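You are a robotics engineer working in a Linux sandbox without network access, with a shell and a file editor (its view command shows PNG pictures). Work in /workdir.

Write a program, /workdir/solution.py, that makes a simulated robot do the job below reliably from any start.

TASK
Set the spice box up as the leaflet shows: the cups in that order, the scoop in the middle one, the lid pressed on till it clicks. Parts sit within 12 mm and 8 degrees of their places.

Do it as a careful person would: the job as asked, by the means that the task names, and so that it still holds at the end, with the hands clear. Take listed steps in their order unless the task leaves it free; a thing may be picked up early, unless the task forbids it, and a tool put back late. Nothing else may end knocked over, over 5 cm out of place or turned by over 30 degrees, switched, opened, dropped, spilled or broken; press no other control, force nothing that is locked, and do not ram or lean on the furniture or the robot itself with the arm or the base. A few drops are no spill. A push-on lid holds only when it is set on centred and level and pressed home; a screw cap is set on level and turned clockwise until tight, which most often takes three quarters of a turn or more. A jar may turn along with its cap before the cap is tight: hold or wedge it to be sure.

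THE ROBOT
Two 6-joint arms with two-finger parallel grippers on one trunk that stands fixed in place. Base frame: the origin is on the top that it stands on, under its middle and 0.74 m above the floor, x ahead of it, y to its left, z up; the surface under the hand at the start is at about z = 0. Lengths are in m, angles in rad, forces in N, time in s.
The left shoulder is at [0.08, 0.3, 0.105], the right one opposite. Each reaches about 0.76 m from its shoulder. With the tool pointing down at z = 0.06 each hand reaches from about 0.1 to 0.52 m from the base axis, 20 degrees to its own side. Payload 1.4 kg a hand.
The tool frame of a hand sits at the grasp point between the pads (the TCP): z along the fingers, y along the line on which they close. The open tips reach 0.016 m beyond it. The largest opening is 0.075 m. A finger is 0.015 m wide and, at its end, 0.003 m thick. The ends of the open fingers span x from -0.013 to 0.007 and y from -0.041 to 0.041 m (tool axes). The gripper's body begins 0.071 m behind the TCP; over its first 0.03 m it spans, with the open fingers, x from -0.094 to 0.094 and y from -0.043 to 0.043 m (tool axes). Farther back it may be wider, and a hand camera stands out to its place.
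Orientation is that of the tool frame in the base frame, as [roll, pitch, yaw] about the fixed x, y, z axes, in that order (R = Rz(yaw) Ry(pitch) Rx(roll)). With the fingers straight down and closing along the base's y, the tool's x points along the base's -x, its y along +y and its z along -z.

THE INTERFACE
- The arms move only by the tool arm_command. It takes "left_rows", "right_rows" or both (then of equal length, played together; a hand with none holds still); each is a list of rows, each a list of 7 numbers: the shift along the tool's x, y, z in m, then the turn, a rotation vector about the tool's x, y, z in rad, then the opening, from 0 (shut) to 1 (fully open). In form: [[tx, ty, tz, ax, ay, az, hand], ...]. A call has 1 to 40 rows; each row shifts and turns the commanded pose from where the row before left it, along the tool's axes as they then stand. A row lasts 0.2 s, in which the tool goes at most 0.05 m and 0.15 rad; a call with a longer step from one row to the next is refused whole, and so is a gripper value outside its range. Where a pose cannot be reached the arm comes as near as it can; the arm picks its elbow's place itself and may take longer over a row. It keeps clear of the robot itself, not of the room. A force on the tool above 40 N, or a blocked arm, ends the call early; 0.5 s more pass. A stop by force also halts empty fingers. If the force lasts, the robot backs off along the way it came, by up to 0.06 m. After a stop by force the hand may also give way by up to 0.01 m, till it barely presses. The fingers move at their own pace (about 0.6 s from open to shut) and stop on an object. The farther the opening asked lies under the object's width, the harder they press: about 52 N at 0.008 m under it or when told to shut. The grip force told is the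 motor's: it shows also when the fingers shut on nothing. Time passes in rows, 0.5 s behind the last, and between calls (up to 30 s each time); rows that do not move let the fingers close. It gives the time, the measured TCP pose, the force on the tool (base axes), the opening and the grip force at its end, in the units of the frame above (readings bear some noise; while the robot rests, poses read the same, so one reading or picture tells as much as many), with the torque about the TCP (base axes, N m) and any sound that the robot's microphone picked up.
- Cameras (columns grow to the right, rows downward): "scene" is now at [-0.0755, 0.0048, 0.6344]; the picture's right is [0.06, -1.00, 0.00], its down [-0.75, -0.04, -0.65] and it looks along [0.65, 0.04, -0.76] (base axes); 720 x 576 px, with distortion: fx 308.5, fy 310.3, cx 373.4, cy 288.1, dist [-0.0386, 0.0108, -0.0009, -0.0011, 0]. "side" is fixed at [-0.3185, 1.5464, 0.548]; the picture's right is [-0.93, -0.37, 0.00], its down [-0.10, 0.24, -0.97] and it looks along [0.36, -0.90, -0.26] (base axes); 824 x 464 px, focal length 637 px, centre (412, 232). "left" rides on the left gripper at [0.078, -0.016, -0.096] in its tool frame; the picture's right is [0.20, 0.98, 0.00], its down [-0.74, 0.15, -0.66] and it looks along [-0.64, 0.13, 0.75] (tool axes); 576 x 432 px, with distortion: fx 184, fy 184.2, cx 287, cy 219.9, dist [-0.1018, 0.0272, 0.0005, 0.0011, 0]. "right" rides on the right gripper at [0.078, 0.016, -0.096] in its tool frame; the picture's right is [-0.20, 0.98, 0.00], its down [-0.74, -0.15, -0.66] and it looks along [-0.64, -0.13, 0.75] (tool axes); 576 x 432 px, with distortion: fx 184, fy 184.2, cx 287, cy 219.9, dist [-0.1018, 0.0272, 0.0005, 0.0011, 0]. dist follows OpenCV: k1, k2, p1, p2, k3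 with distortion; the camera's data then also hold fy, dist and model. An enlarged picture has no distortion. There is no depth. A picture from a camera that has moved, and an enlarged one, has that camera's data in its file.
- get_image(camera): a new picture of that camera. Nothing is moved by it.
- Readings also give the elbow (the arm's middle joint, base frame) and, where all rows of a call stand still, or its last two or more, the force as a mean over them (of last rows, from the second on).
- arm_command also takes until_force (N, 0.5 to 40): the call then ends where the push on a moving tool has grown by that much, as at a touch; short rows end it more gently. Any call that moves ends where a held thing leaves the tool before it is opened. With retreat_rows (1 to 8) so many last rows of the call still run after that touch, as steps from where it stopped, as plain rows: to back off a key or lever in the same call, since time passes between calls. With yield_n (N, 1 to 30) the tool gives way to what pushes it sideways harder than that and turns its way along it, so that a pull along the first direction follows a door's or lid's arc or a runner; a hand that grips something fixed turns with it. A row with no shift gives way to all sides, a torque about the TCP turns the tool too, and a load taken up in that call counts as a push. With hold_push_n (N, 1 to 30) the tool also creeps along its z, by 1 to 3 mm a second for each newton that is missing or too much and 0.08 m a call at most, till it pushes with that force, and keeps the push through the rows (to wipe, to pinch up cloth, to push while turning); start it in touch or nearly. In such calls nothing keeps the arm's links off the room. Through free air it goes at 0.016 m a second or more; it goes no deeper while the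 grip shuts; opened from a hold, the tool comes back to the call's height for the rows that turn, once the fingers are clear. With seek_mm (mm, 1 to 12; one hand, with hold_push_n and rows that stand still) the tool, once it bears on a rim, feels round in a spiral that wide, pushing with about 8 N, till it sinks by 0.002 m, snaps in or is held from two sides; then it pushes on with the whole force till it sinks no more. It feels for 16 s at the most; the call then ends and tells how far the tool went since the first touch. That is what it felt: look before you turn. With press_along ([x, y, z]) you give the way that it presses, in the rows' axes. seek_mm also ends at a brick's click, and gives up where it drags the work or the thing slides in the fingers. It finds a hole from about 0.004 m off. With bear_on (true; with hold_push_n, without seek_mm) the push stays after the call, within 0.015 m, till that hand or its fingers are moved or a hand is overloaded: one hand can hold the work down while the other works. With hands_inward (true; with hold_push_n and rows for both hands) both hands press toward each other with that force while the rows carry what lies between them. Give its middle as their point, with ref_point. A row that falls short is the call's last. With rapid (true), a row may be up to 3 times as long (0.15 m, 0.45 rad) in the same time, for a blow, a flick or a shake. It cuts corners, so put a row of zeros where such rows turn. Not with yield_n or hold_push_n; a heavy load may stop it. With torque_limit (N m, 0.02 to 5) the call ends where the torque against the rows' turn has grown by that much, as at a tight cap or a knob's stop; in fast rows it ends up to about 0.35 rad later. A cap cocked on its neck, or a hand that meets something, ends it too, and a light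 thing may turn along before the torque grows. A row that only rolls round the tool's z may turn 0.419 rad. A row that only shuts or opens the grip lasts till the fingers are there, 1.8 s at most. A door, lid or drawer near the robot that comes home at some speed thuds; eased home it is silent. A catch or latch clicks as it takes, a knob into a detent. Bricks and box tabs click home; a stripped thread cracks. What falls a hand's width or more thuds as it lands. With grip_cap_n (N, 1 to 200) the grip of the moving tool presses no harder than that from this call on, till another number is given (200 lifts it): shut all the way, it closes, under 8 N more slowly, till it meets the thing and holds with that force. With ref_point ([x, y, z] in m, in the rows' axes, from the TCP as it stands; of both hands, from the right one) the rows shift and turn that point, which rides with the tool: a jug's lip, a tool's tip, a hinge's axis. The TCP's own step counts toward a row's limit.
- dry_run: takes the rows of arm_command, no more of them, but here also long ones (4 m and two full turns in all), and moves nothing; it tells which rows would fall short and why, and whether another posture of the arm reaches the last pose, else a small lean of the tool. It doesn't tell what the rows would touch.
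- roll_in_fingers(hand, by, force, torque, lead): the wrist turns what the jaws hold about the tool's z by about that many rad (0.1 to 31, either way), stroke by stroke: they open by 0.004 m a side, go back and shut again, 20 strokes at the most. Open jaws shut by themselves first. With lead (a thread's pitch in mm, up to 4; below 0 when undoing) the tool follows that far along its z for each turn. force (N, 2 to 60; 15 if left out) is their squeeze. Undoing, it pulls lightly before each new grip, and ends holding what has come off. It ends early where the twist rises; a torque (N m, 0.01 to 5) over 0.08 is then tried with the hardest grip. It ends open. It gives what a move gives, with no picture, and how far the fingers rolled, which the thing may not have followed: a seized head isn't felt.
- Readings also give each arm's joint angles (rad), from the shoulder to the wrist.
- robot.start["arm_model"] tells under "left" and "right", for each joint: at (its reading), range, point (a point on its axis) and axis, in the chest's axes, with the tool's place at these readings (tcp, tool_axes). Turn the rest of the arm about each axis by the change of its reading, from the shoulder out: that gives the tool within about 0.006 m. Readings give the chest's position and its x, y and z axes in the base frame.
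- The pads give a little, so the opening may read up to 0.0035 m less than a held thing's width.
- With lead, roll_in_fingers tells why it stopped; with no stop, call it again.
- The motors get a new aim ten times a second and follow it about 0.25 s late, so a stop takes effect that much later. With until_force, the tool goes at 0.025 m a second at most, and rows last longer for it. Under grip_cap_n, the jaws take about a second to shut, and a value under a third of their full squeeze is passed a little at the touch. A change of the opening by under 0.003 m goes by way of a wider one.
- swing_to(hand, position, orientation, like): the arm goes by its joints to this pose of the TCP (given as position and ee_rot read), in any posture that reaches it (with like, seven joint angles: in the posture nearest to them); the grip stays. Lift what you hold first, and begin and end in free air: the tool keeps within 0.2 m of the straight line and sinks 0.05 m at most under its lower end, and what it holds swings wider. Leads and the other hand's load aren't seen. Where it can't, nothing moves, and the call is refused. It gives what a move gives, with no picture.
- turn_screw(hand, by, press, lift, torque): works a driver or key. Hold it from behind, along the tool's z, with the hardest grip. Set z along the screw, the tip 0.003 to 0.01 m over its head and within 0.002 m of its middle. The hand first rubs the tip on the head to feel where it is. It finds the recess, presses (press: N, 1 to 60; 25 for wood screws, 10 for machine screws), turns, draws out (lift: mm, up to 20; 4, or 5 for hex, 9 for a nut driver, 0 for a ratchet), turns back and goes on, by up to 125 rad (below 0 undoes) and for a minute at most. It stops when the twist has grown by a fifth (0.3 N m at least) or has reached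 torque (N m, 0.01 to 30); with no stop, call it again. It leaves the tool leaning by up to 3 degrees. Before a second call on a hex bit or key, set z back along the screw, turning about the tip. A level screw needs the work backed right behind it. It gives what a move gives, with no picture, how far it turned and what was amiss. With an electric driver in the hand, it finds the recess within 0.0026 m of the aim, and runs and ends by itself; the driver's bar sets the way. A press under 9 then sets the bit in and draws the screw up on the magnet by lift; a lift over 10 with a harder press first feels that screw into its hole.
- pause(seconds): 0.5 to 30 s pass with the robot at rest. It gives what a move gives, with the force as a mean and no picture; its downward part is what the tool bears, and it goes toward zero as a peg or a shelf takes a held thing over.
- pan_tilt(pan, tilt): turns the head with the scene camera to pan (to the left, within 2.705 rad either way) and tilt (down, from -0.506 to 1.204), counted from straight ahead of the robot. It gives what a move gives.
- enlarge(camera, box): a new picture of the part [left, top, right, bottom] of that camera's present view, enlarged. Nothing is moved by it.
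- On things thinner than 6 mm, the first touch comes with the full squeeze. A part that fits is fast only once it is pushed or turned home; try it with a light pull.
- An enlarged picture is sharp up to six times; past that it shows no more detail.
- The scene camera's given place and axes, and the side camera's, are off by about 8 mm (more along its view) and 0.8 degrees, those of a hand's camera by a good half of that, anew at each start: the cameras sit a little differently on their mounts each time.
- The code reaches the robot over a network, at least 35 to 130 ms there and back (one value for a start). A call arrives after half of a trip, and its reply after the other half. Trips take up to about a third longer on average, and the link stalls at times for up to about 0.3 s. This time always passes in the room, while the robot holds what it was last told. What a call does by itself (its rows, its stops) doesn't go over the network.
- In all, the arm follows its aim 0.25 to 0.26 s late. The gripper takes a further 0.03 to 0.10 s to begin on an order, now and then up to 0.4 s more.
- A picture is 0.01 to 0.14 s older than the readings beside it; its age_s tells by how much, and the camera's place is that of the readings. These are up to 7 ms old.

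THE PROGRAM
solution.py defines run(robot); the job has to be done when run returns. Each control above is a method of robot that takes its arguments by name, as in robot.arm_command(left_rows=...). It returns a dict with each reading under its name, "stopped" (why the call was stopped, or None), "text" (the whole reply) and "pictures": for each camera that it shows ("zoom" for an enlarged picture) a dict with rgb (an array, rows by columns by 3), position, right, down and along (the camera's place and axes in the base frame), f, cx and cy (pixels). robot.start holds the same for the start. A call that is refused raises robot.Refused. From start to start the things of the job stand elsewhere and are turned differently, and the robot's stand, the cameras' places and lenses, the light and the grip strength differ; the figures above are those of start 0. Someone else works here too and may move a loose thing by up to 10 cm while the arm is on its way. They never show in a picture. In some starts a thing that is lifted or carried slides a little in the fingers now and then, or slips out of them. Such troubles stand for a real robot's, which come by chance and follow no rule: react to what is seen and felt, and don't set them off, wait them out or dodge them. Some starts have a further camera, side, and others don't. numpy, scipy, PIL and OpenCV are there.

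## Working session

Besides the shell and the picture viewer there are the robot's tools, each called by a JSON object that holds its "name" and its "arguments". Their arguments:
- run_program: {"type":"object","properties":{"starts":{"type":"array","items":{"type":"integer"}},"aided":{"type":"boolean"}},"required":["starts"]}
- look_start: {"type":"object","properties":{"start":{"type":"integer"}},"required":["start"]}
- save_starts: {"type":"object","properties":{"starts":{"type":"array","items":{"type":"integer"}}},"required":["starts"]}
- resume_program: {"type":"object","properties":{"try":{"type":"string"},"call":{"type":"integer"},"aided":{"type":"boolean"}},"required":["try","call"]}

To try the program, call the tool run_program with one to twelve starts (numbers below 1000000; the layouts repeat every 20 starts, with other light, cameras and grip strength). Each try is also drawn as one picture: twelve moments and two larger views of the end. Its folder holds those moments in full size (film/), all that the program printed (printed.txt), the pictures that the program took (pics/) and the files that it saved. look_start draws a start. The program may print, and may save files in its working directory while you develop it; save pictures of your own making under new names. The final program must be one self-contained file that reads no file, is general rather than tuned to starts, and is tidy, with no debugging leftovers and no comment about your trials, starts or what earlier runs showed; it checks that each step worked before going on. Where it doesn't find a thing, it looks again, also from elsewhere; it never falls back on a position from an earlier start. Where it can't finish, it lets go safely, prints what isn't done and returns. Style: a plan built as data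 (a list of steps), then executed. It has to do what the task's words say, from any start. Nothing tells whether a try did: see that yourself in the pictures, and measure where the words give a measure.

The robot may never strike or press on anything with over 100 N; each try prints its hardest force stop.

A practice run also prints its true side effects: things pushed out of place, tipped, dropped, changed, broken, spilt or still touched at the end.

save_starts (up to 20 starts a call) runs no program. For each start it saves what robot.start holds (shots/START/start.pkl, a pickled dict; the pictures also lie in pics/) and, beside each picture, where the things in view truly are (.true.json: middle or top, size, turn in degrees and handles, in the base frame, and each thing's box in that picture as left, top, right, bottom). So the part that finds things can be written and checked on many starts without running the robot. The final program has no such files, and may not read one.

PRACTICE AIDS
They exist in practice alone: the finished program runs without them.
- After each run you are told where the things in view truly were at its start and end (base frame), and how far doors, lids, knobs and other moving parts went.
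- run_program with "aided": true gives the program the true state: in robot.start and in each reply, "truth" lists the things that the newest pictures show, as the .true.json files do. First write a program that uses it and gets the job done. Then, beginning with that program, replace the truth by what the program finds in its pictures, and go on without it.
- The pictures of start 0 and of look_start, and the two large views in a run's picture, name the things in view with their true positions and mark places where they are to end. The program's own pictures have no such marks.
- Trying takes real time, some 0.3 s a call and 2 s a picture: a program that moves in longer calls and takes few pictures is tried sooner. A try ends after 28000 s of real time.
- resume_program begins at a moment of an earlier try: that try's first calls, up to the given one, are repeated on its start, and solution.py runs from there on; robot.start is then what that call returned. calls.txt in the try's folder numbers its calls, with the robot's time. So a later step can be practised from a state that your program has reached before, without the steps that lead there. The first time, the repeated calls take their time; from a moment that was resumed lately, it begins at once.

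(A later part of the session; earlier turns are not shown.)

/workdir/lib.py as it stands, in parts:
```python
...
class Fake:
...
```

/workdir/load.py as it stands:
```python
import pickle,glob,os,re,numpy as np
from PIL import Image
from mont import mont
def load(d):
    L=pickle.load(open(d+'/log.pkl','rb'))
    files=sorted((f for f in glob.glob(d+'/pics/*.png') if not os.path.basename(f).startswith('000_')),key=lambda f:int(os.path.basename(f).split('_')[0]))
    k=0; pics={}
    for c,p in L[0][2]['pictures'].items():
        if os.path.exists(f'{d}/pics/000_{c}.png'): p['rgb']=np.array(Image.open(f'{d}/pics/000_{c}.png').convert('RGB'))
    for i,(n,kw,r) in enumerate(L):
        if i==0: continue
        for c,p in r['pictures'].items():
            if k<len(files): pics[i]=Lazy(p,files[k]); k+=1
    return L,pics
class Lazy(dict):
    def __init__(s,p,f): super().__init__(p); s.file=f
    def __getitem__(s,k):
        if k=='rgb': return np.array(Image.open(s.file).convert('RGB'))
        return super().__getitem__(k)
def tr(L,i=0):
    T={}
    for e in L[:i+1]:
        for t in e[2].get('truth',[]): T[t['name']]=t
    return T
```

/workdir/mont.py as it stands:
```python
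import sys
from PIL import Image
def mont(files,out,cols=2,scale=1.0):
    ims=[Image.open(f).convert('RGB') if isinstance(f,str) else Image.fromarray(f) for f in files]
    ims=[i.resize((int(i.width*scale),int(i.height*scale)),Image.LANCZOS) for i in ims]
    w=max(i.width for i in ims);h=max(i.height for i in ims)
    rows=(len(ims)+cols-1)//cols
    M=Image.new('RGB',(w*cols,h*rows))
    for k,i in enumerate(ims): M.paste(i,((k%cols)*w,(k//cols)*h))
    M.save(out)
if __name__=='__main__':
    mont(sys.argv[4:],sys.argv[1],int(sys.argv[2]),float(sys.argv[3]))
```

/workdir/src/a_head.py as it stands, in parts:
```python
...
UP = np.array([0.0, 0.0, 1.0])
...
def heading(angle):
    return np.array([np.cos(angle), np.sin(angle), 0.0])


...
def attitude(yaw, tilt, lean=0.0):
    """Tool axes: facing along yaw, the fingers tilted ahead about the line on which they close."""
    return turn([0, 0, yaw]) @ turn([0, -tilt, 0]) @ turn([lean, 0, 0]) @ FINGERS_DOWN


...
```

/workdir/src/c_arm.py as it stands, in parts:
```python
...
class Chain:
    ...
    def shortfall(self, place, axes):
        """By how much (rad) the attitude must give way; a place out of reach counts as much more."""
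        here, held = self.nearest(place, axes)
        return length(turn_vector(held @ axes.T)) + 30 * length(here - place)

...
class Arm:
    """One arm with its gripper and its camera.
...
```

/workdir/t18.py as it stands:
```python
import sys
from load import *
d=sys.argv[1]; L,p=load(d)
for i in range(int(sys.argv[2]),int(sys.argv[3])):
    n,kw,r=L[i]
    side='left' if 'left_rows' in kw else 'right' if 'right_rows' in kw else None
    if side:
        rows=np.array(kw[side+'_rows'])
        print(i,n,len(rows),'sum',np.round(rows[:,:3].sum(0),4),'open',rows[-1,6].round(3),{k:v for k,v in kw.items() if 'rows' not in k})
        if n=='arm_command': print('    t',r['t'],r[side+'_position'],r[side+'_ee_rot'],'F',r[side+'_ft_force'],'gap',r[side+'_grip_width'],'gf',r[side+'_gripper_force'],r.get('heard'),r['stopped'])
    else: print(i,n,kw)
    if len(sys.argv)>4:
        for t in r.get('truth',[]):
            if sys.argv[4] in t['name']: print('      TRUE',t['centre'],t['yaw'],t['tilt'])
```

```bash
cd /workdir && awk -F'[][ ]' '$2>245 && $2<765' runs/022_start13/log.txt | grep -v "survey cups\|survey lid" | cut -c1-250 | head -70
```

```text
[249 511s]   sight tin 3.323 [-0.99 -0.01  1.92] [-0.17 -0.35] 3.83
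[249 511s]   SEATED cumin [-0.56  0.16  0.  ] true [25 54 -4] tilt 0
[263 521s]   survey scoop 0.64053303 [ 0.61 -0.27 -0.05]
[264 521s]   survey scoop 0.5869771 [ 0.56 -0.41 -0.02]
[278 545s]   survey scoop 0.6468966 [ 0.67 -0.3  -0.11]
[279 545s]   survey scoop 0.5684492 [ 0.57 -0.41 -0.02]
[295 568s]   survey scoop 0.6319987 [ 0.54 -0.25  0.02]
[296 568s]   survey scoop 0.5646062 [ 0.53 -0.38  0.02]
[297 568s]   survey scoop 0.4143203 [ 0.31 -0.61 -0.05]
[312 594s]   survey scoop 0.6286943 [ 0.59 -0.26 -0.02]
[313 594s]   survey scoop 0.56504035 [ 0.57 -0.41 -0.03]
[329 615s]   survey scoop 0.59183556 [ 0.57 -0.26 -0.01]
[330 615s]   survey scoop 0.57643986 [ 0.55 -0.39  0.  ]
[344 627s]   survey scoop 0.57249725 [ 0.26 -0.58  0.01]
[345 627s]   survey scoop 0.6268806 [ 0.58 -0.25 -0.02]
[346 627s]   survey scoop 0.5762972 [ 0.6  -0.43 -0.07]
[346 627s] SURVEY tin [ 3 -1  0] turm [ 5 -2  0] chil [ 5 -3  0] coco [ 5 -2  0] must [ 4 -2  0] pink [ 5 -1  0] card [ 5 -2  0] cumi [ 5 -2  0] lid [ 1  0 -1] seated ['turmeric', 'chilli', 'coconut', 'mustard', 'pink salt', 'cardamom', 'cumin'] spot
[346 627s] TROUBLE the scoop is nowhere to be seen
[363 647s]   survey scoop 0.6590424 [ 0.58 -0.26 -0.02]
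[364 647s]   survey scoop 0.55993545 [ 0.57 -0.41 -0.02]
[379 670s]   survey scoop 0.5880339 [ 0.55 -0.25  0.  ]
[380 670s]   survey scoop 0.6684151 [ 0.59 -0.42 -0.04]
[395 694s]   survey scoop 0.6335641 [ 0.52 -0.24  0.04]
[396 694s]   survey scoop 0.4395624 [ 0.3  -0.59 -0.03]
[397 694s]   survey scoop 0.58483917 [ 0.52 -0.38  0.02]
[412 718s]   survey scoop 0.6055133 [ 0.57 -0.26 -0.02]
[413 718s]   survey scoop 0.754936 [ 0.45 -0.34  0.09]
[413 718s] SURVEY tin [ 3 -1  0] turm [ 5 -2  0] chil [ 4 -3  0] coco [ 5 -3  0] must [ 4 -2  0] pink [ 5 -1  0] card [ 6 -2  0] cumi [ 5 -2  0] lid [ 1  0 -1] scoo [277 182  -2] y147/47 seated ['turmeric', 'chilli', 'coconut', 'mustard', 'pink salt'
[413 718s] TAKE scoop right cost 6.5 tilt 20 yaw 282 Grip(cost=1, point=(0, 0, 0), depth=0.006, facing=np.float64(2.356194490192345), slide=0, width=0.024, opening=0.032)
[416 762s]   sight scoop 0.73880595 [ -3.44 -29.47 -21.7 ] [-50.53 -18.08] z -7.7 true [274 152 -24] y103/47
[417 765s] STOPPED stopped in row 4 (right hand): the force on the tool passed its limit at 40 N (the readings are from after the stop); the commanded pose is now the measured one
[417 765s] TROUBLE the fingers met something over the scoop
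[507 842s]   survey scoop 0.76101375 [ 0.7  -0.47 -0.11]
[507 842s] SURVEY tin [ 3 -1  0] turm [ 5 -2  0] chil [ 5 -3  0] coco [ 5 -3  0] must [ 4 -2  0] pink [ 5 -1  0] card [ 6 -2  0] cumi [ 5 -2  0] lid [ 1  0 -1] scoo [304 182  -2] y144/47 seated ['turmeric', 'chilli', 'coconut', 'mustard', 'pink salt'
[507 842s] TAKE scoop right cost 12.3 tilt 35 yaw 279 Grip(cost=1, point=(0, 0, 0), depth=0.006, facing=np.float64(2.356194490192345), slide=0, width=0.024, opening=0.032)
[508 884s] STOPPED stopped in row 38 (right hand): the force on the tool passed its limit at 42 N (the readings are from after the stop); the commanded pose is now the measured one
[508 884s] TROUBLE the right arm was stopped on its way: stopped in row 38 (right hand): the force on the tool passed its limit at 42 N (the readings are from after the stop); the commanded pose is now the measured one
[557 932s]   survey scoop 0.71719 [ 0.29 -0.58 -0.01]
[601 968s]   survey scoop 0.5728551 [ 0.26 -0.58  0.01]
[602 968s]   survey scoop 0.59674037 [ 0.7  -0.48 -0.12]
[602 968s] SURVEY tin [ 3 -1  0] turm [ 5 -2  0] chil [ 5 -3  0] coco [ 5 -3  0] must [ 4 -2  0] pink [ 5 -1  0] card [ 6 -2  0] cumi [ 5 -2  0] lid [ 1  0 -1] seated ['turmeric', 'chilli', 'coconut', 'mustard', 'pink salt', 'cardamom', 'cumin'] spot
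[692 1059s]   survey scoop 0.5534634 [ 0.26 -0.57  0.01]
[693 1059s]   survey scoop 0.7426112 [ 0.49 -0.35  0.07]
[693 1059s] SURVEY tin [ 3 -1  0] turm [ 5 -2  0] chil [ 5 -3  0] coco [ 5 -2  0] must [ 4 -2  0] pink [ 5 -1  0] card [ 6 -2  0] cumi [ 5 -2  0] lid [ 1  0 -1] scoo [295 187  -2] y-31/47 seated ['turmeric', 'chilli', 'coconut', 'mustard', 'pink salt
[693 1059s] TAKE scoop right cost 6.4 tilt 20 yaw 14 Grip(cost=1, point=(0, 0, 0), depth=0.006, facing=np.float64(0.7853981633974483), slide=0, width=0.024, opening=0.032)
[695 1104s]   sight scoop 0.6223417 [-1.99 11.36 -9.9 ] [32.6  26.84] z 4.1 true [293 198 -12] y7/47
[696 1111s] STOPPED stopped in row 7 (right hand): the force on the tool passed its limit at 54 N (the readings are from after the stop); the commanded pose is now the measured one
[696 1111s] TROUBLE the fingers met something over the scoop
[746 1162s]   survey scoop 0.72868514 [ 0.31 -0.64 -0.06]
[746 1162s] SURVEY tin [ 3 -1  0] turm [ 5 -2  0] chil [ 5 -3  0] coco [ 5 -2  0] must [ 4 -2  0] pink [ 5 -1  0] card [ 6 -2  0] cumi [ 5 -2  0] lid [ 1  0 -1] scoo [ 9  0 -2] y-55/47 seated ['turmeric', 'chilli', 'coconut', 'mustard', 'pink salt', 
[746 1162s] TAKE scoop right cost 7.0 tilt 20 yaw -10 Grip(cost=1, point=(0, 0, 0), depth=0.006, facing=np.float64(0.7853981633974483), slide=0, width=0.024, opening=0.032)
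[748 1202s]   sight scoop 0.96564907 [-9.96 -7.38  2.95] [0.3  0.21] z 16.9 true [-1 -7  1] y47/47
[750 1210s]   sight scoop 0.8912971 [-2.06  3.21 -0.29] [ 0.52 -0.15] z 16.7 true [-3 -4  1] y47/47
[752 1215s]   down scoop short -0.779 [-0.02  0.4  -0.78]
[754 1216s]     held scoop 0.785563 gap 23.3 [-0.88 -0.25  0.37] [-6.93 -6.87 21.91] true [-3 -4  1] y47/48
[755 1222s] REST scoop [0.33 0.08 0.01] -60.0 -15.0
[758 1262s]     held scoop 0.83263856 gap 23.3 [ 0.12 -0.   -0.12] [0.12 0.23 0.66] true [10 -7 -4] y-37/-37 t12/13
[760 1269s] STOPPED stopped in row 4 (right hand): the force on the tool changed by as much as was asked; the commanded pose now lies on the row's line, as far along as the tool got
[761 1270s] STOPPED stopped in row 2 (right hand): the force on the tool changed by as much as was asked; the commanded pose now lies on the row's line, as far along as the tool got
[761 1270s]   touch at 0.741 [-0.2 -0.8 -0.5] [ 8 -6 -4] y-60/-60 t1/2
[763 1274s] TAKE scoop right cost 0.9 tilt 20 yaw 120 Grip(cost=0, point=(0.02, 0, 0), depth=0.006, facing=3.141592653589793, slide=0, width=0.0075, opening=0.016)
```

```bash
cd /workdir && python3 - <<'E'
from load import *
L,p=load('runs/022_start13')
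ks=[i for i,e in enumerate(L) if e[0]=='get_image' and 249<i<346]
print(ks)
ims=[p[k]['rgb'] for k in ks]+[p[k]['rgb'] for k in (297,344,557)]
mont(ims,'m.png',3,0.75)
E
```

```text
[251, 267, 282, 300, 317, 332]
```

View /workdir/m.png

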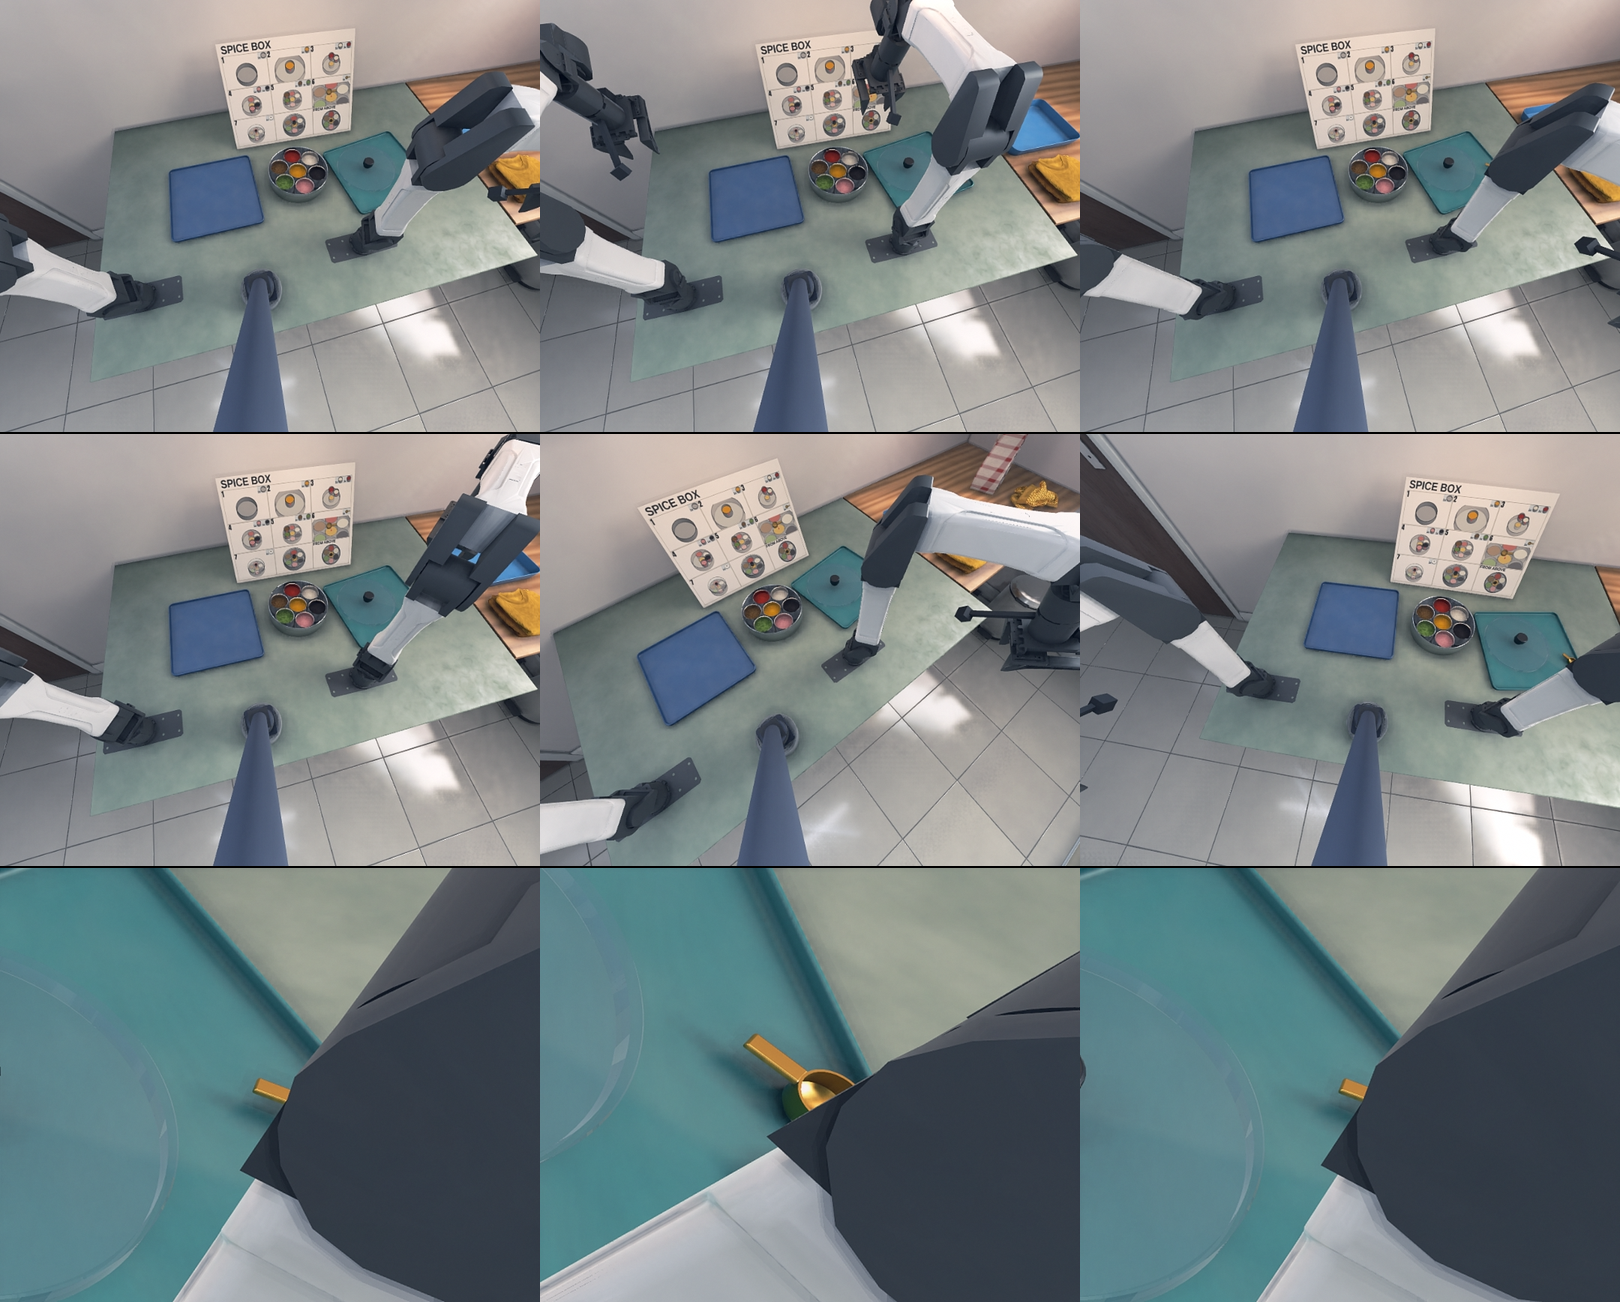

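```bash
cd /workdir && awk -F'[][ ]' '$2>158 && $2<250' runs/022_start1/log.txt | grep -v "survey cups\|survey lid\|STOPPED\|TAKE" | cut -c1-200; echo; awk -F'[][ ]' '$2>20 && $2<47' runs/022_start10/log.txt | cut -c1-200; echo;  awk -F'[][ ]' '$2>320 && $2<915' runs/022_start18/log.txt | grep -v "survey cups\|survey lid\|SURVEY\|\[ 0\.[4567]" | cut -c1-200
```

```text
[159 229s]   sight tin 2.01 [ 0.43  1.03 -2.07] [-0.67  0.59] -3.41
[159 229s]   SEATED mustard [1.65 0.57 0.  ] true [-33 -50  -4] tilt 0
[161 239s]   sight pink salt 1.0 [ 7.2   2.55 -7.39] [ 1.13 -0.77] z 36.6 true [-9 21 -5]
[163 242s]   sight pink salt 0.844 [-2.37 -1.41 -0.42] [-0.89  0.06] z 39.8 true [-11  19  -2]
[165 245s]   down pink salt short 1.133 [0.79 0.2  1.13]
[167 247s]     held pink salt 0.938 gap 55.3 [-0.27  0.48 -2.43] [-0.3   0.32  0.  ] true [-13  19   1]
[168 249s] TROUBLE the left arm was stopped as it rose: stopped in row 8 (left hand): the held thing left the tool; the commanded pose is now the measured one
[182 258s] SURVEY tin [-17  20   0] turm [-15  20   0] chil [-16  21   0] coco [-17  22   0] must [-15  21   0] pink [-18  19   2] card [-12  20  -2] cumi [-10  21  -2] lid [-24  29  -1] seated ['turm
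[184 277s]   sight pink salt 0.917 [ 7.07  2.86 -3.68] [-0.56  0.04] z 40.3 true [-11  21  -2]
[186 280s]   sight pink salt 0.875 [-0.77 -2.73  0.39] [ 0.53 -0.49] z 42.1 true [-14  18   0]
[188 282s]   sight pink salt 0.865 [ 0.34 -0.01  0.31] [-0.05  0.2 ] z 43.3 true [-14  18   1]
[190 284s]   down pink salt short 25.582 [-1.3   1.12 25.58]
[190 284s] TROUBLE the fingers met something beside the pink salt
[206 294s] SURVEY tin [-17  20   0] turm [-15  20   0] chil [-16  21   0] coco [-17  22   0] must [-15  21   0] pink [-18  19   2] card [-12  20  -2] cumi [-10  21  -2] lid [-24  28  -1] seated ['turm
[208 313s]   sight pink salt 0.906 [ 2.94  0.95 -0.71] [-0.33  0.03] z 43.3 true [-15  20   1]
[210 316s]   sight pink salt 0.885 [-0.3  -1.85  0.79] [ 0.42 -0.14] z 44.3 true [-16  18   2]
[212 318s]   sight pink salt 0.906 [ 0.74  0.76 -0.55] [-0.14  0.3 ] z 43.7 true [-16  19   2]
[214 320s]   sight pink salt 0.844 [-0.26 -0.52  0.69] [ 0.09 -0.38] z 44.5 true [-17  18   2]
[216 322s]   sight pink salt 0.906 [-0.06 -0.09 -0.03] [-0.05  0.35] z 44.3 true [-17  18   2]
[220 327s]   down pink salt short 13.611 [-4.23 -0.65 13.61]
[220 327s] TROUBLE the fingers met something beside the pink salt
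[234 338s] SURVEY tin [-17  20   0] turm [-15  20   0] chil [-16  21   0] coco [-17  22   0] must [-15  21   0] pink [-18  19   2] card [-12  20  -2] cumi [-10  21  -2] lid [-24  28  -1] seated ['turm
[236 356s]   sight pink salt 0.896 [ 1.21  1.83 -1.19] [-0.42 -0.35] z 42.8 true [-17  21   1]
[238 359s]   sight pink salt 0.865 [-0.76 -1.11  1.12] [0.52 0.13] z 44.4 true [-18  19   2]
[240 361s]   sight pink salt 0.844 [0.45 0.12 0.35] [-0.08  0.22] z 44.6 true [-17  19   3]
[244 366s]   down pink salt short 3.667 [-5.97  0.05  3.67]
[246 369s]     held pink salt 0.854 gap 55.0 [ 2.22 -0.18  0.6 ] [0.08 0.64 0.  ] true [-19  20   2]
[247 371s] DELIVER pink salt cost 1.0 yaw -10
[249 376s]   sight tin 1.125 [-1.96 -2.83  6.74] [1.9  0.46] -2.769

[22 19s]   survey cups [1.   1.   1.   1.   0.97 0.91 0.98] [0.19 0.11 0.07 0.01 0.06 0.08 0.04]
[23 19s]   survey lid 0.81375974 0.7788772 [ 0.39 -0.47  0.04]
[23 19s] SURVEY tin [-1  2  0] turm [1 1 2] chil [0 3 2] coco [ 4  1 -2] must [ 3  2 -2] pink [ 6  2 -2] card [1 2 2] cumi [ 4  2 -2] lid [-2  2 -1] seated [] spots 24
[23 19s] TAKE turmeric left cost 14.3 tilt 35 yaw -30 Grip(cost=0, point=(0, 0, 0), depth=0.012, facing=None, slide=0.004, width=0.055, opening=0.072)
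[26 66s]   sight tin 0.708 [ 1.43  4.9  -3.35] [ 0.45 -1.8 ] 0.007
[27 66s]   sight tin 0.688 [-0.12 -0.01  0.09] [0.08 0.04] 0.16
[29 72s]   sight turmeric 1.0 [ 1.29 -0.2  -4.23] [-0.02 -0.43] z 39.8 true [ 2  1 -2]
[31 75s]   sight turmeric 0.167 [-1.31  2.83 -1.21] [-1.04 -0.6 ] z 42.2 true [-48  25   0]
[31 75s] TROUBLE the hand's camera does not find the turmeric where it was
[45 89s]   survey cups [1.   1.   1.   0.97 0.97 1.   0.98] [0.25 0.06 0.06 0.02 0.06 0.09 0.04]
[46 89s]   survey lid 0.8150632 0.77796066 [ 0.39 -0.47  0.04]
[46 89s] SURVEY tin [-1  2  0] turm [0 0 2] chil [0 3 2] coco [ 4  1 -2] must [ 3  2 -2] pink [ 6  2 -2] card [1 2 2] cumi [ 4  2 -2] lid [-2  2 -1] seated [] spots 23
[46 89s] TROUBLE no grip takes the turmeric on its way

[325 380s] TAKE scoop right cost 12.7 tilt 25 yaw 263 Grip(cost=1.4, point=(0, 0, 0), depth=0.006, facing=np.float64(3.141592653589793), slide=-0.004, width=0.024, opening=0.032)
[327 433s]   sight scoop 0.9045904 [-7.53  5.6   1.48] [-32.06  17.88] z 15.5 true [-8 -8  2] y84/83 t40/41
[329 438s]   sight scoop 0.8546398 [0.12 0.   0.89] [-32.44  17.75] z 16.4 true [-7 -8  3] y84/83 t40/41
[331 442s]   sight scoop 0.8529579 [ 0.   -0.1  -0.33] [-32.41  17.69] z 16.0 true [-7 -8  3] y84/83 t40/41
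[333 448s]   down scoop short 0.803 [ 1.22 -2.46  0.8 ]
[334 453s] TROUBLE the scoop is not in the fingers
[349 461s]   survey scoop 0.5267112 [ 0.18 -0.41  0.03]
[366 492s]   survey scoop 0.44502634 [ 0.2  -0.75  0.02]
[382 521s]   survey scoop 0.5313085 [ 0.18 -0.41  0.03]
[383 521s]   survey scoop 0.4401237 [ 0.21 -0.87 -0.08]
[399 550s]   survey scoop 0.5187578 [ 0.18 -0.41  0.03]
[417 574s]   survey scoop 0.6365642 [ 0.18 -0.42  0.02]
[419 574s]   survey scoop 0.36102584 [ 0.22 -0.81 -0.04]
[434 596s]   survey scoop 0.53141063 [ 0.18 -0.42  0.03]
[451 611s]   survey scoop 0.5181302 [ 0.19 -0.43  0.01]
[468 638s]   survey scoop 0.7087707 [ 0.21 -0.84 -0.06]
[485 666s]   survey scoop 0.50168073 [ 0.17 -0.4   0.04]
[486 666s]   survey scoop 0.4087161 [ 0.18 -0.73  0.03]
[502 691s]   survey scoop 0.52079004 [ 0.18 -0.41  0.03]
[519 713s]   survey scoop 0.62320346 [ 0.18 -0.42  0.02]
[521 713s]   survey scoop 0.49825498 [ 0.19 -0.74  0.01]
[536 730s]   survey scoop 0.53278285 [ 0.18 -0.42  0.03]
[536 730s] TROUBLE the scoop is nowhere to be seen
[552 743s]   survey scoop 0.545281 [ 0.18 -0.41  0.03]
[569 766s]   survey scoop 0.31807104 [ 0.21 -0.76  0.01]
[586 792s]   survey scoop 0.52694017 [ 0.18 -0.41  0.03]
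[587 792s]   survey scoop 0.24439053 [ 0.13 -0.62  0.13]
[604 819s]   survey scoop 0.52687293 [ 0.18 -0.41  0.03]
[621 844s]   survey scoop 0.589892 [ 0.17 -0.41  0.03]
[623 844s]   survey scoop 0.43196768 [ 0.26 -0.89 -0.12]
[637 862s]   survey scoop 0.4352181 [ 0.2  -0.44 -0.01]
[653 875s]   survey scoop 0.53670865 [ 0.18 -0.42  0.02]
[669 902s]   survey scoop 0.37349913 [ 0.18 -0.7   0.06]
[684 928s]   survey scoop 0.5302193 [ 0.18 -0.42  0.02]
[685 928s]   survey scoop 0.24131775 [ 0.13 -0.65  0.1 ]
[701 959s]   survey scoop 0.53124195 [ 0.18 -0.41  0.03]
[718 984s]   survey scoop 0.58318716 [ 0.18 -0.41  0.02]
[720 984s]   survey scoop 0.324625 [ 0.19 -0.73  0.03]
[736 1003s]   survey scoop 0.5414168 [ 0.18 -0.42  0.03]
[736 1003s] TROUBLE the scoop is nowhere to be seen
[752 1017s]   survey scoop 0.5220689 [ 0.17 -0.41  0.04]
[769 1044s]   survey scoop 0.3849407 [ 0.25 -0.85 -0.07]
[785 1076s]   survey scoop 0.5390115 [ 0.18 -0.41  0.03]
[786 1076s]   survey scoop 0.6854034 [ 0.19 -0.79 -0.02]
[802 1103s]   survey scoop 0.516303 [ 0.18 -0.41  0.03]
[820 1128s]   survey scoop 0.6045763 [ 0.18 -0.42  0.02]
[822 1128s]   survey scoop 0.4042605 [ 0.23 -0.84 -0.07]
[837 1150s]   survey scoop 0.53569704 [ 0.18 -0.42  0.03]
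[853 1165s]   survey scoop 0.5432823 [ 0.18 -0.41  0.03]
[870 1193s]   survey scoop 0.7217778 [ 0.21 -0.84 -0.06]
[870 1193s] TAKE scoop right cost 6.2 tilt 20 yaw -76 Grip(cost=1, point=(0, 0, 0), depth=0.006, facing=np.float64(-0.7853981633974483), slide=0, width=0.024, opening=0.032)
[873 1239s]   sight scoop 0.5378762 [ 0.38 11.5  14.62] [ -4.14 -43.92] z 28.6 true [ -10 -326   14] y-174/83 t50/85
[875 1247s]   sight scoop 0.13774388 [-3.58  9.08 10.96] [ -3.2  -49.09] z 39.6 true [ -13 -317   25] y-170/83 t59/85
[875 1247s] TROUBLE the hand's camera does not find the scoop where it was
[891 1257s]   survey scoop 0.5417859 [ 0.18 -0.42  0.02]
[908 1283s]   survey scoop 0.79130435 [ 0.22 -0.85 -0.07]
[908 1283s] TAKE scoop right cost 4.7 tilt 25 yaw -78 Grip(cost=0, point=(0.02, 0, 0), depth=0.006, facing=0, slide=0, width=0.0075, opening=0.016)
[911 1328s]   sight scoop 0.64406323 [-3.99 12.08 15.37] [ -0.61 -46.21] z 29.4 true [ -12 -326   14] y180/83 t54/85
[913 1336s]   sight scoop 0.2767695 [-10.54   5.66 -24.86] [ -9.42 -46.83] z 4.5 true [ -23 -321  -10] y174/83 t56/85
[913 1336s] TROUBLE the hand's camera does not find the scoop where it was
```

```bash
cd /workdir && python3 t18.py runs/022_start1 185 191 "pink"; python3 t18.py runs/022_start18 330 337 scoop;  python3 - <<'E'
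from load import *
L,p=load('runs/022_start1'); L2,p2=load('runs/022_start18')
ims=[p[188]['rgb'],p[216]['rgb'],p2[331]['rgb'],p2[349]['rgb'],p2[417]['rgb'],p2[908]['rgb']]
mont(ims,'m.png',3,0.75)
E
```

```text
185 arm_command 10 sum [0.0163 0.0061 0.048 ] open 0.96 {}
    t 279.5 [0.5721, 0.2093, 0.0731] [-3.109, 0.447, 2.988] F [-4.1, 2.0, -0.5] gap 0.0715 gf 0.1 None None
      TRUE [0.583, 0.207, 0.021] -69.0 0
186 enlarge {'camera': 'left', 'box': [226, 136, 345, 225]}
      TRUE [0.583, 0.207, 0.021] -69.0 0
187 arm_command 6 sum [-0.0051 -0.0027  0.002 ] open 0.96 {}
    t 281.5 [0.5772, 0.2072, 0.0742] [-3.119, 0.471, 3.005] F [-2.1, 1.0, 0.9] gap 0.0715 gf 0.1 None None
      TRUE [0.583, 0.207, 0.021] -69.0 0
188 enlarge {'camera': 'left', 'box': [222, 127, 346, 220]}
      TRUE [0.583, 0.207, 0.021] -69.0 0
189 arm_command 1 sum [0. 0. 0.] open 0.96 {}
    t 282.5 [0.5772, 0.2072, 0.0742] [-3.119, 0.471, 3.005] F [-1.3, 1.5, -0.4] gap 0.0715 gf 0.1 None None
      TRUE [0.583, 0.207, 0.021] -69.0 0
190 arm_command 6 sum [ 0.0115 -0.0006  0.0235] open 0.96 {'until_force': 12}
    t 283.6 [0.5761, 0.207, 0.0735] [-3.116, 0.471, 3.006] F [-3.4, 0.2, -1.5] gap 0.0716 gf 0.0 None stopped in row 2 (left hand): the force on the tool changed by as much as was asked; the commanded pose now lies on the row's line, as far along as the tool got
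      TRUE [0.583, 0.207, 0.021] -69.0 0
330 arm_command 6 sum [-0.0015  0.0047 -0.0008] open 0.667 {}
    t 442.3 [0.1888, -0.4002, 0.0437] [3.141, 0.443, 1.468] F [-0.9, -0.7, 1.6] gap 0.0495 gf 0.0 None None
      TRUE [0.192, -0.401, 0.007] 83.0 41
331 enlarge {'camera': 'right', 'box': [217, 122, 353, 224]}
      TRUE [0.192, -0.401, 0.007] 83.0 41
332 arm_command 1 sum [0. 0. 0.] open 0.427 {}
    t 445.8 [0.1886, -0.4006, 0.0432] [-3.138, 0.447, 1.461] F [-1.1, 1.4, -0.1] gap 0.0314 gf 0.1 None None
      TRUE [0.192, -0.401, 0.007] 83.0 41
333 arm_command 5 sum [ 0.0087 -0.0016  0.0182] open 0.427 {'until_force': 12}
    t 447.7 [0.1883, -0.403, 0.0238] [3.128, 0.455, 1.456] F [-0.7, 0.6, 1.3] gap 0.0318 gf 0.0 None None
      TRUE [0.192, -0.401, 0.007] 83.0 41
334 arm_command 1 sum [0. 0. 0.] open 0.0 {'grip_cap_n': 15}
    t 453.3 [0.1906, -0.4035, 0.0233] [3.114, 0.455, 1.463] F [-0.4, -0.1, 1.3] gap 0.016 gf 10.8 None None
      TRUE [0.191, -0.402, 0.01] 81.0 90
335 arm_command 1 sum [0. 0. 0.] open 0.293 {}
    t 454.4 [0.1879, -0.4026, 0.0231] [3.129, 0.45, 1.466] F [-0.1, -1.2, 0.0] gap 0.0216 gf 0.0 None None
      TRUE [0.19, -0.402, 0.009] 83.0 85
336 arm_command 10 sum [-0.0425  0.0011 -0.0873] open 0.293 {}
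    t 457.0 [0.1899, -0.4011, 0.1207] [3.129, 0.451, 1.462] F [0.3, 0.1, -1.2] gap 0.0216 gf 0.0 None None
      TRUE [0.19, -0.402, 0.009] 83.0 85
```

View /workdir/m.png

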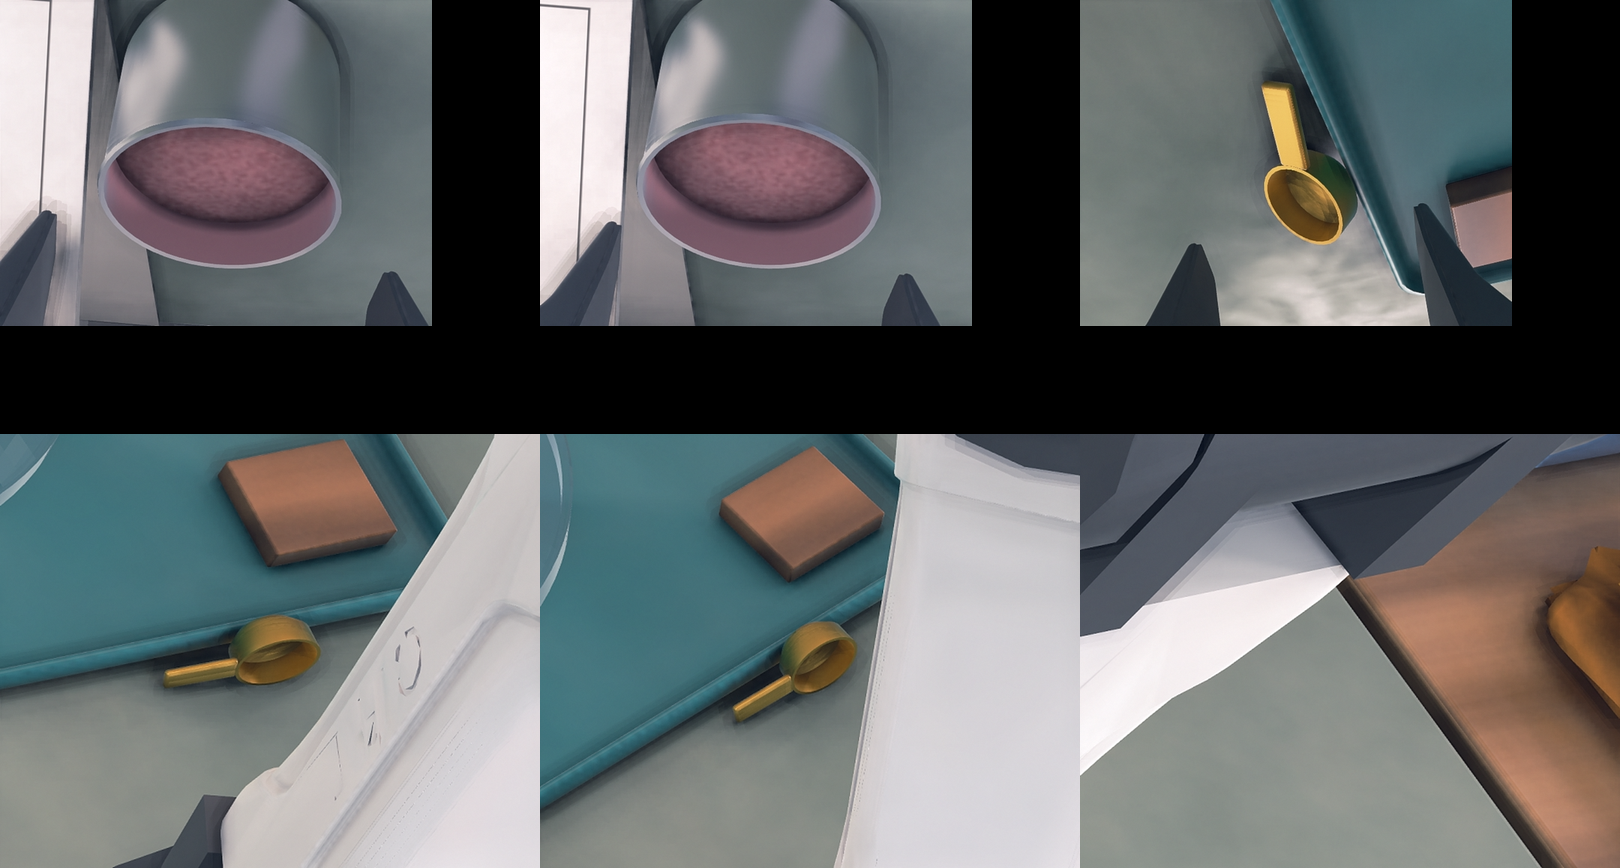

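```bash
cd /workdir && cat runs/018_start8/printed.txt | head -5; ls runs/018_start8; python3 - <<'E'
from lib import *
import json
ims=[]
for s in (0,10,13,7):
    d=pickle.load(open(f'shots/{s}/start.pkl','rb'))
    T=json.load(open(f'shots/{s}/pics/000_scene.true.json')); T=T if isinstance(T,list) else T.get('things',T)
    t=[t for t in T if t['name']=='leaflet'][0]; print(t)
    if 'side' in d['pictures']: 
        ims.append(np.array(d['pictures']['side']['rgb']))
mont(ims,'m.png',2,0.9)
L,p=load('runs/022_start10'); a=Arm(Fake(L,p),'left')
for tilt in (30,35,40,45,50,55,60):
    ok=[r for r in np.arange(.1,.8,.005) if all(a.chain.shortfall(a.foot+r*heading(-.5)+z*UP,attitude(-.5,np.radians(tilt)))<lim for z,lim in ((.042,.01),(.11,.04)))]
    print(tilt,round(min(ok),3),round(max(ok),3))
E
```

```text
calls.txt
film
film.png
log.pkl
log.txt
pics
poses.pkl
printed.txt
solution.py
{'name': 'leaflet', 'centre': [0.64, -0.116, 0.133], 'size': [0.42, 0.193, 0.265], 'yaw': -90.0, 'tilt': 0, 'foot_top_z': [0.0, 0.265], 'box': [359, 154, 530, 277]}
{'name': 'leaflet', 'centre': [0.629, -0.269, 0.133], 'size': [0.42, 0.193, 0.265], 'yaw': -88.0, 'tilt': 0, 'foot_top_z': [0.0, 0.265], 'box': [187, -4, 406, 187]}
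{'name': 'leaflet', 'centre': [0.578, -0.227, 0.133], 'size': [0.42, 0.193, 0.265], 'yaw': -92.0, 'tilt': 0, 'foot_top_z': [0.0, 0.265], 'box': [286, 44, 473, 200]}
{'name': 'leaflet', 'centre': [0.633, 0.064, 0.133], 'size': [0.42, 0.193, 0.265], 'yaw': -91.0, 'tilt': 0, 'foot_top_z': [0.0, 0.265], 'box': [301, 60, 508, 225]}
30 0.1 0.565
35 0.1 0.59
40 0.1 0.615
45 0.115 0.635
50 0.1 0.66
55 0.11 0.68
60 0.18 0.7
```

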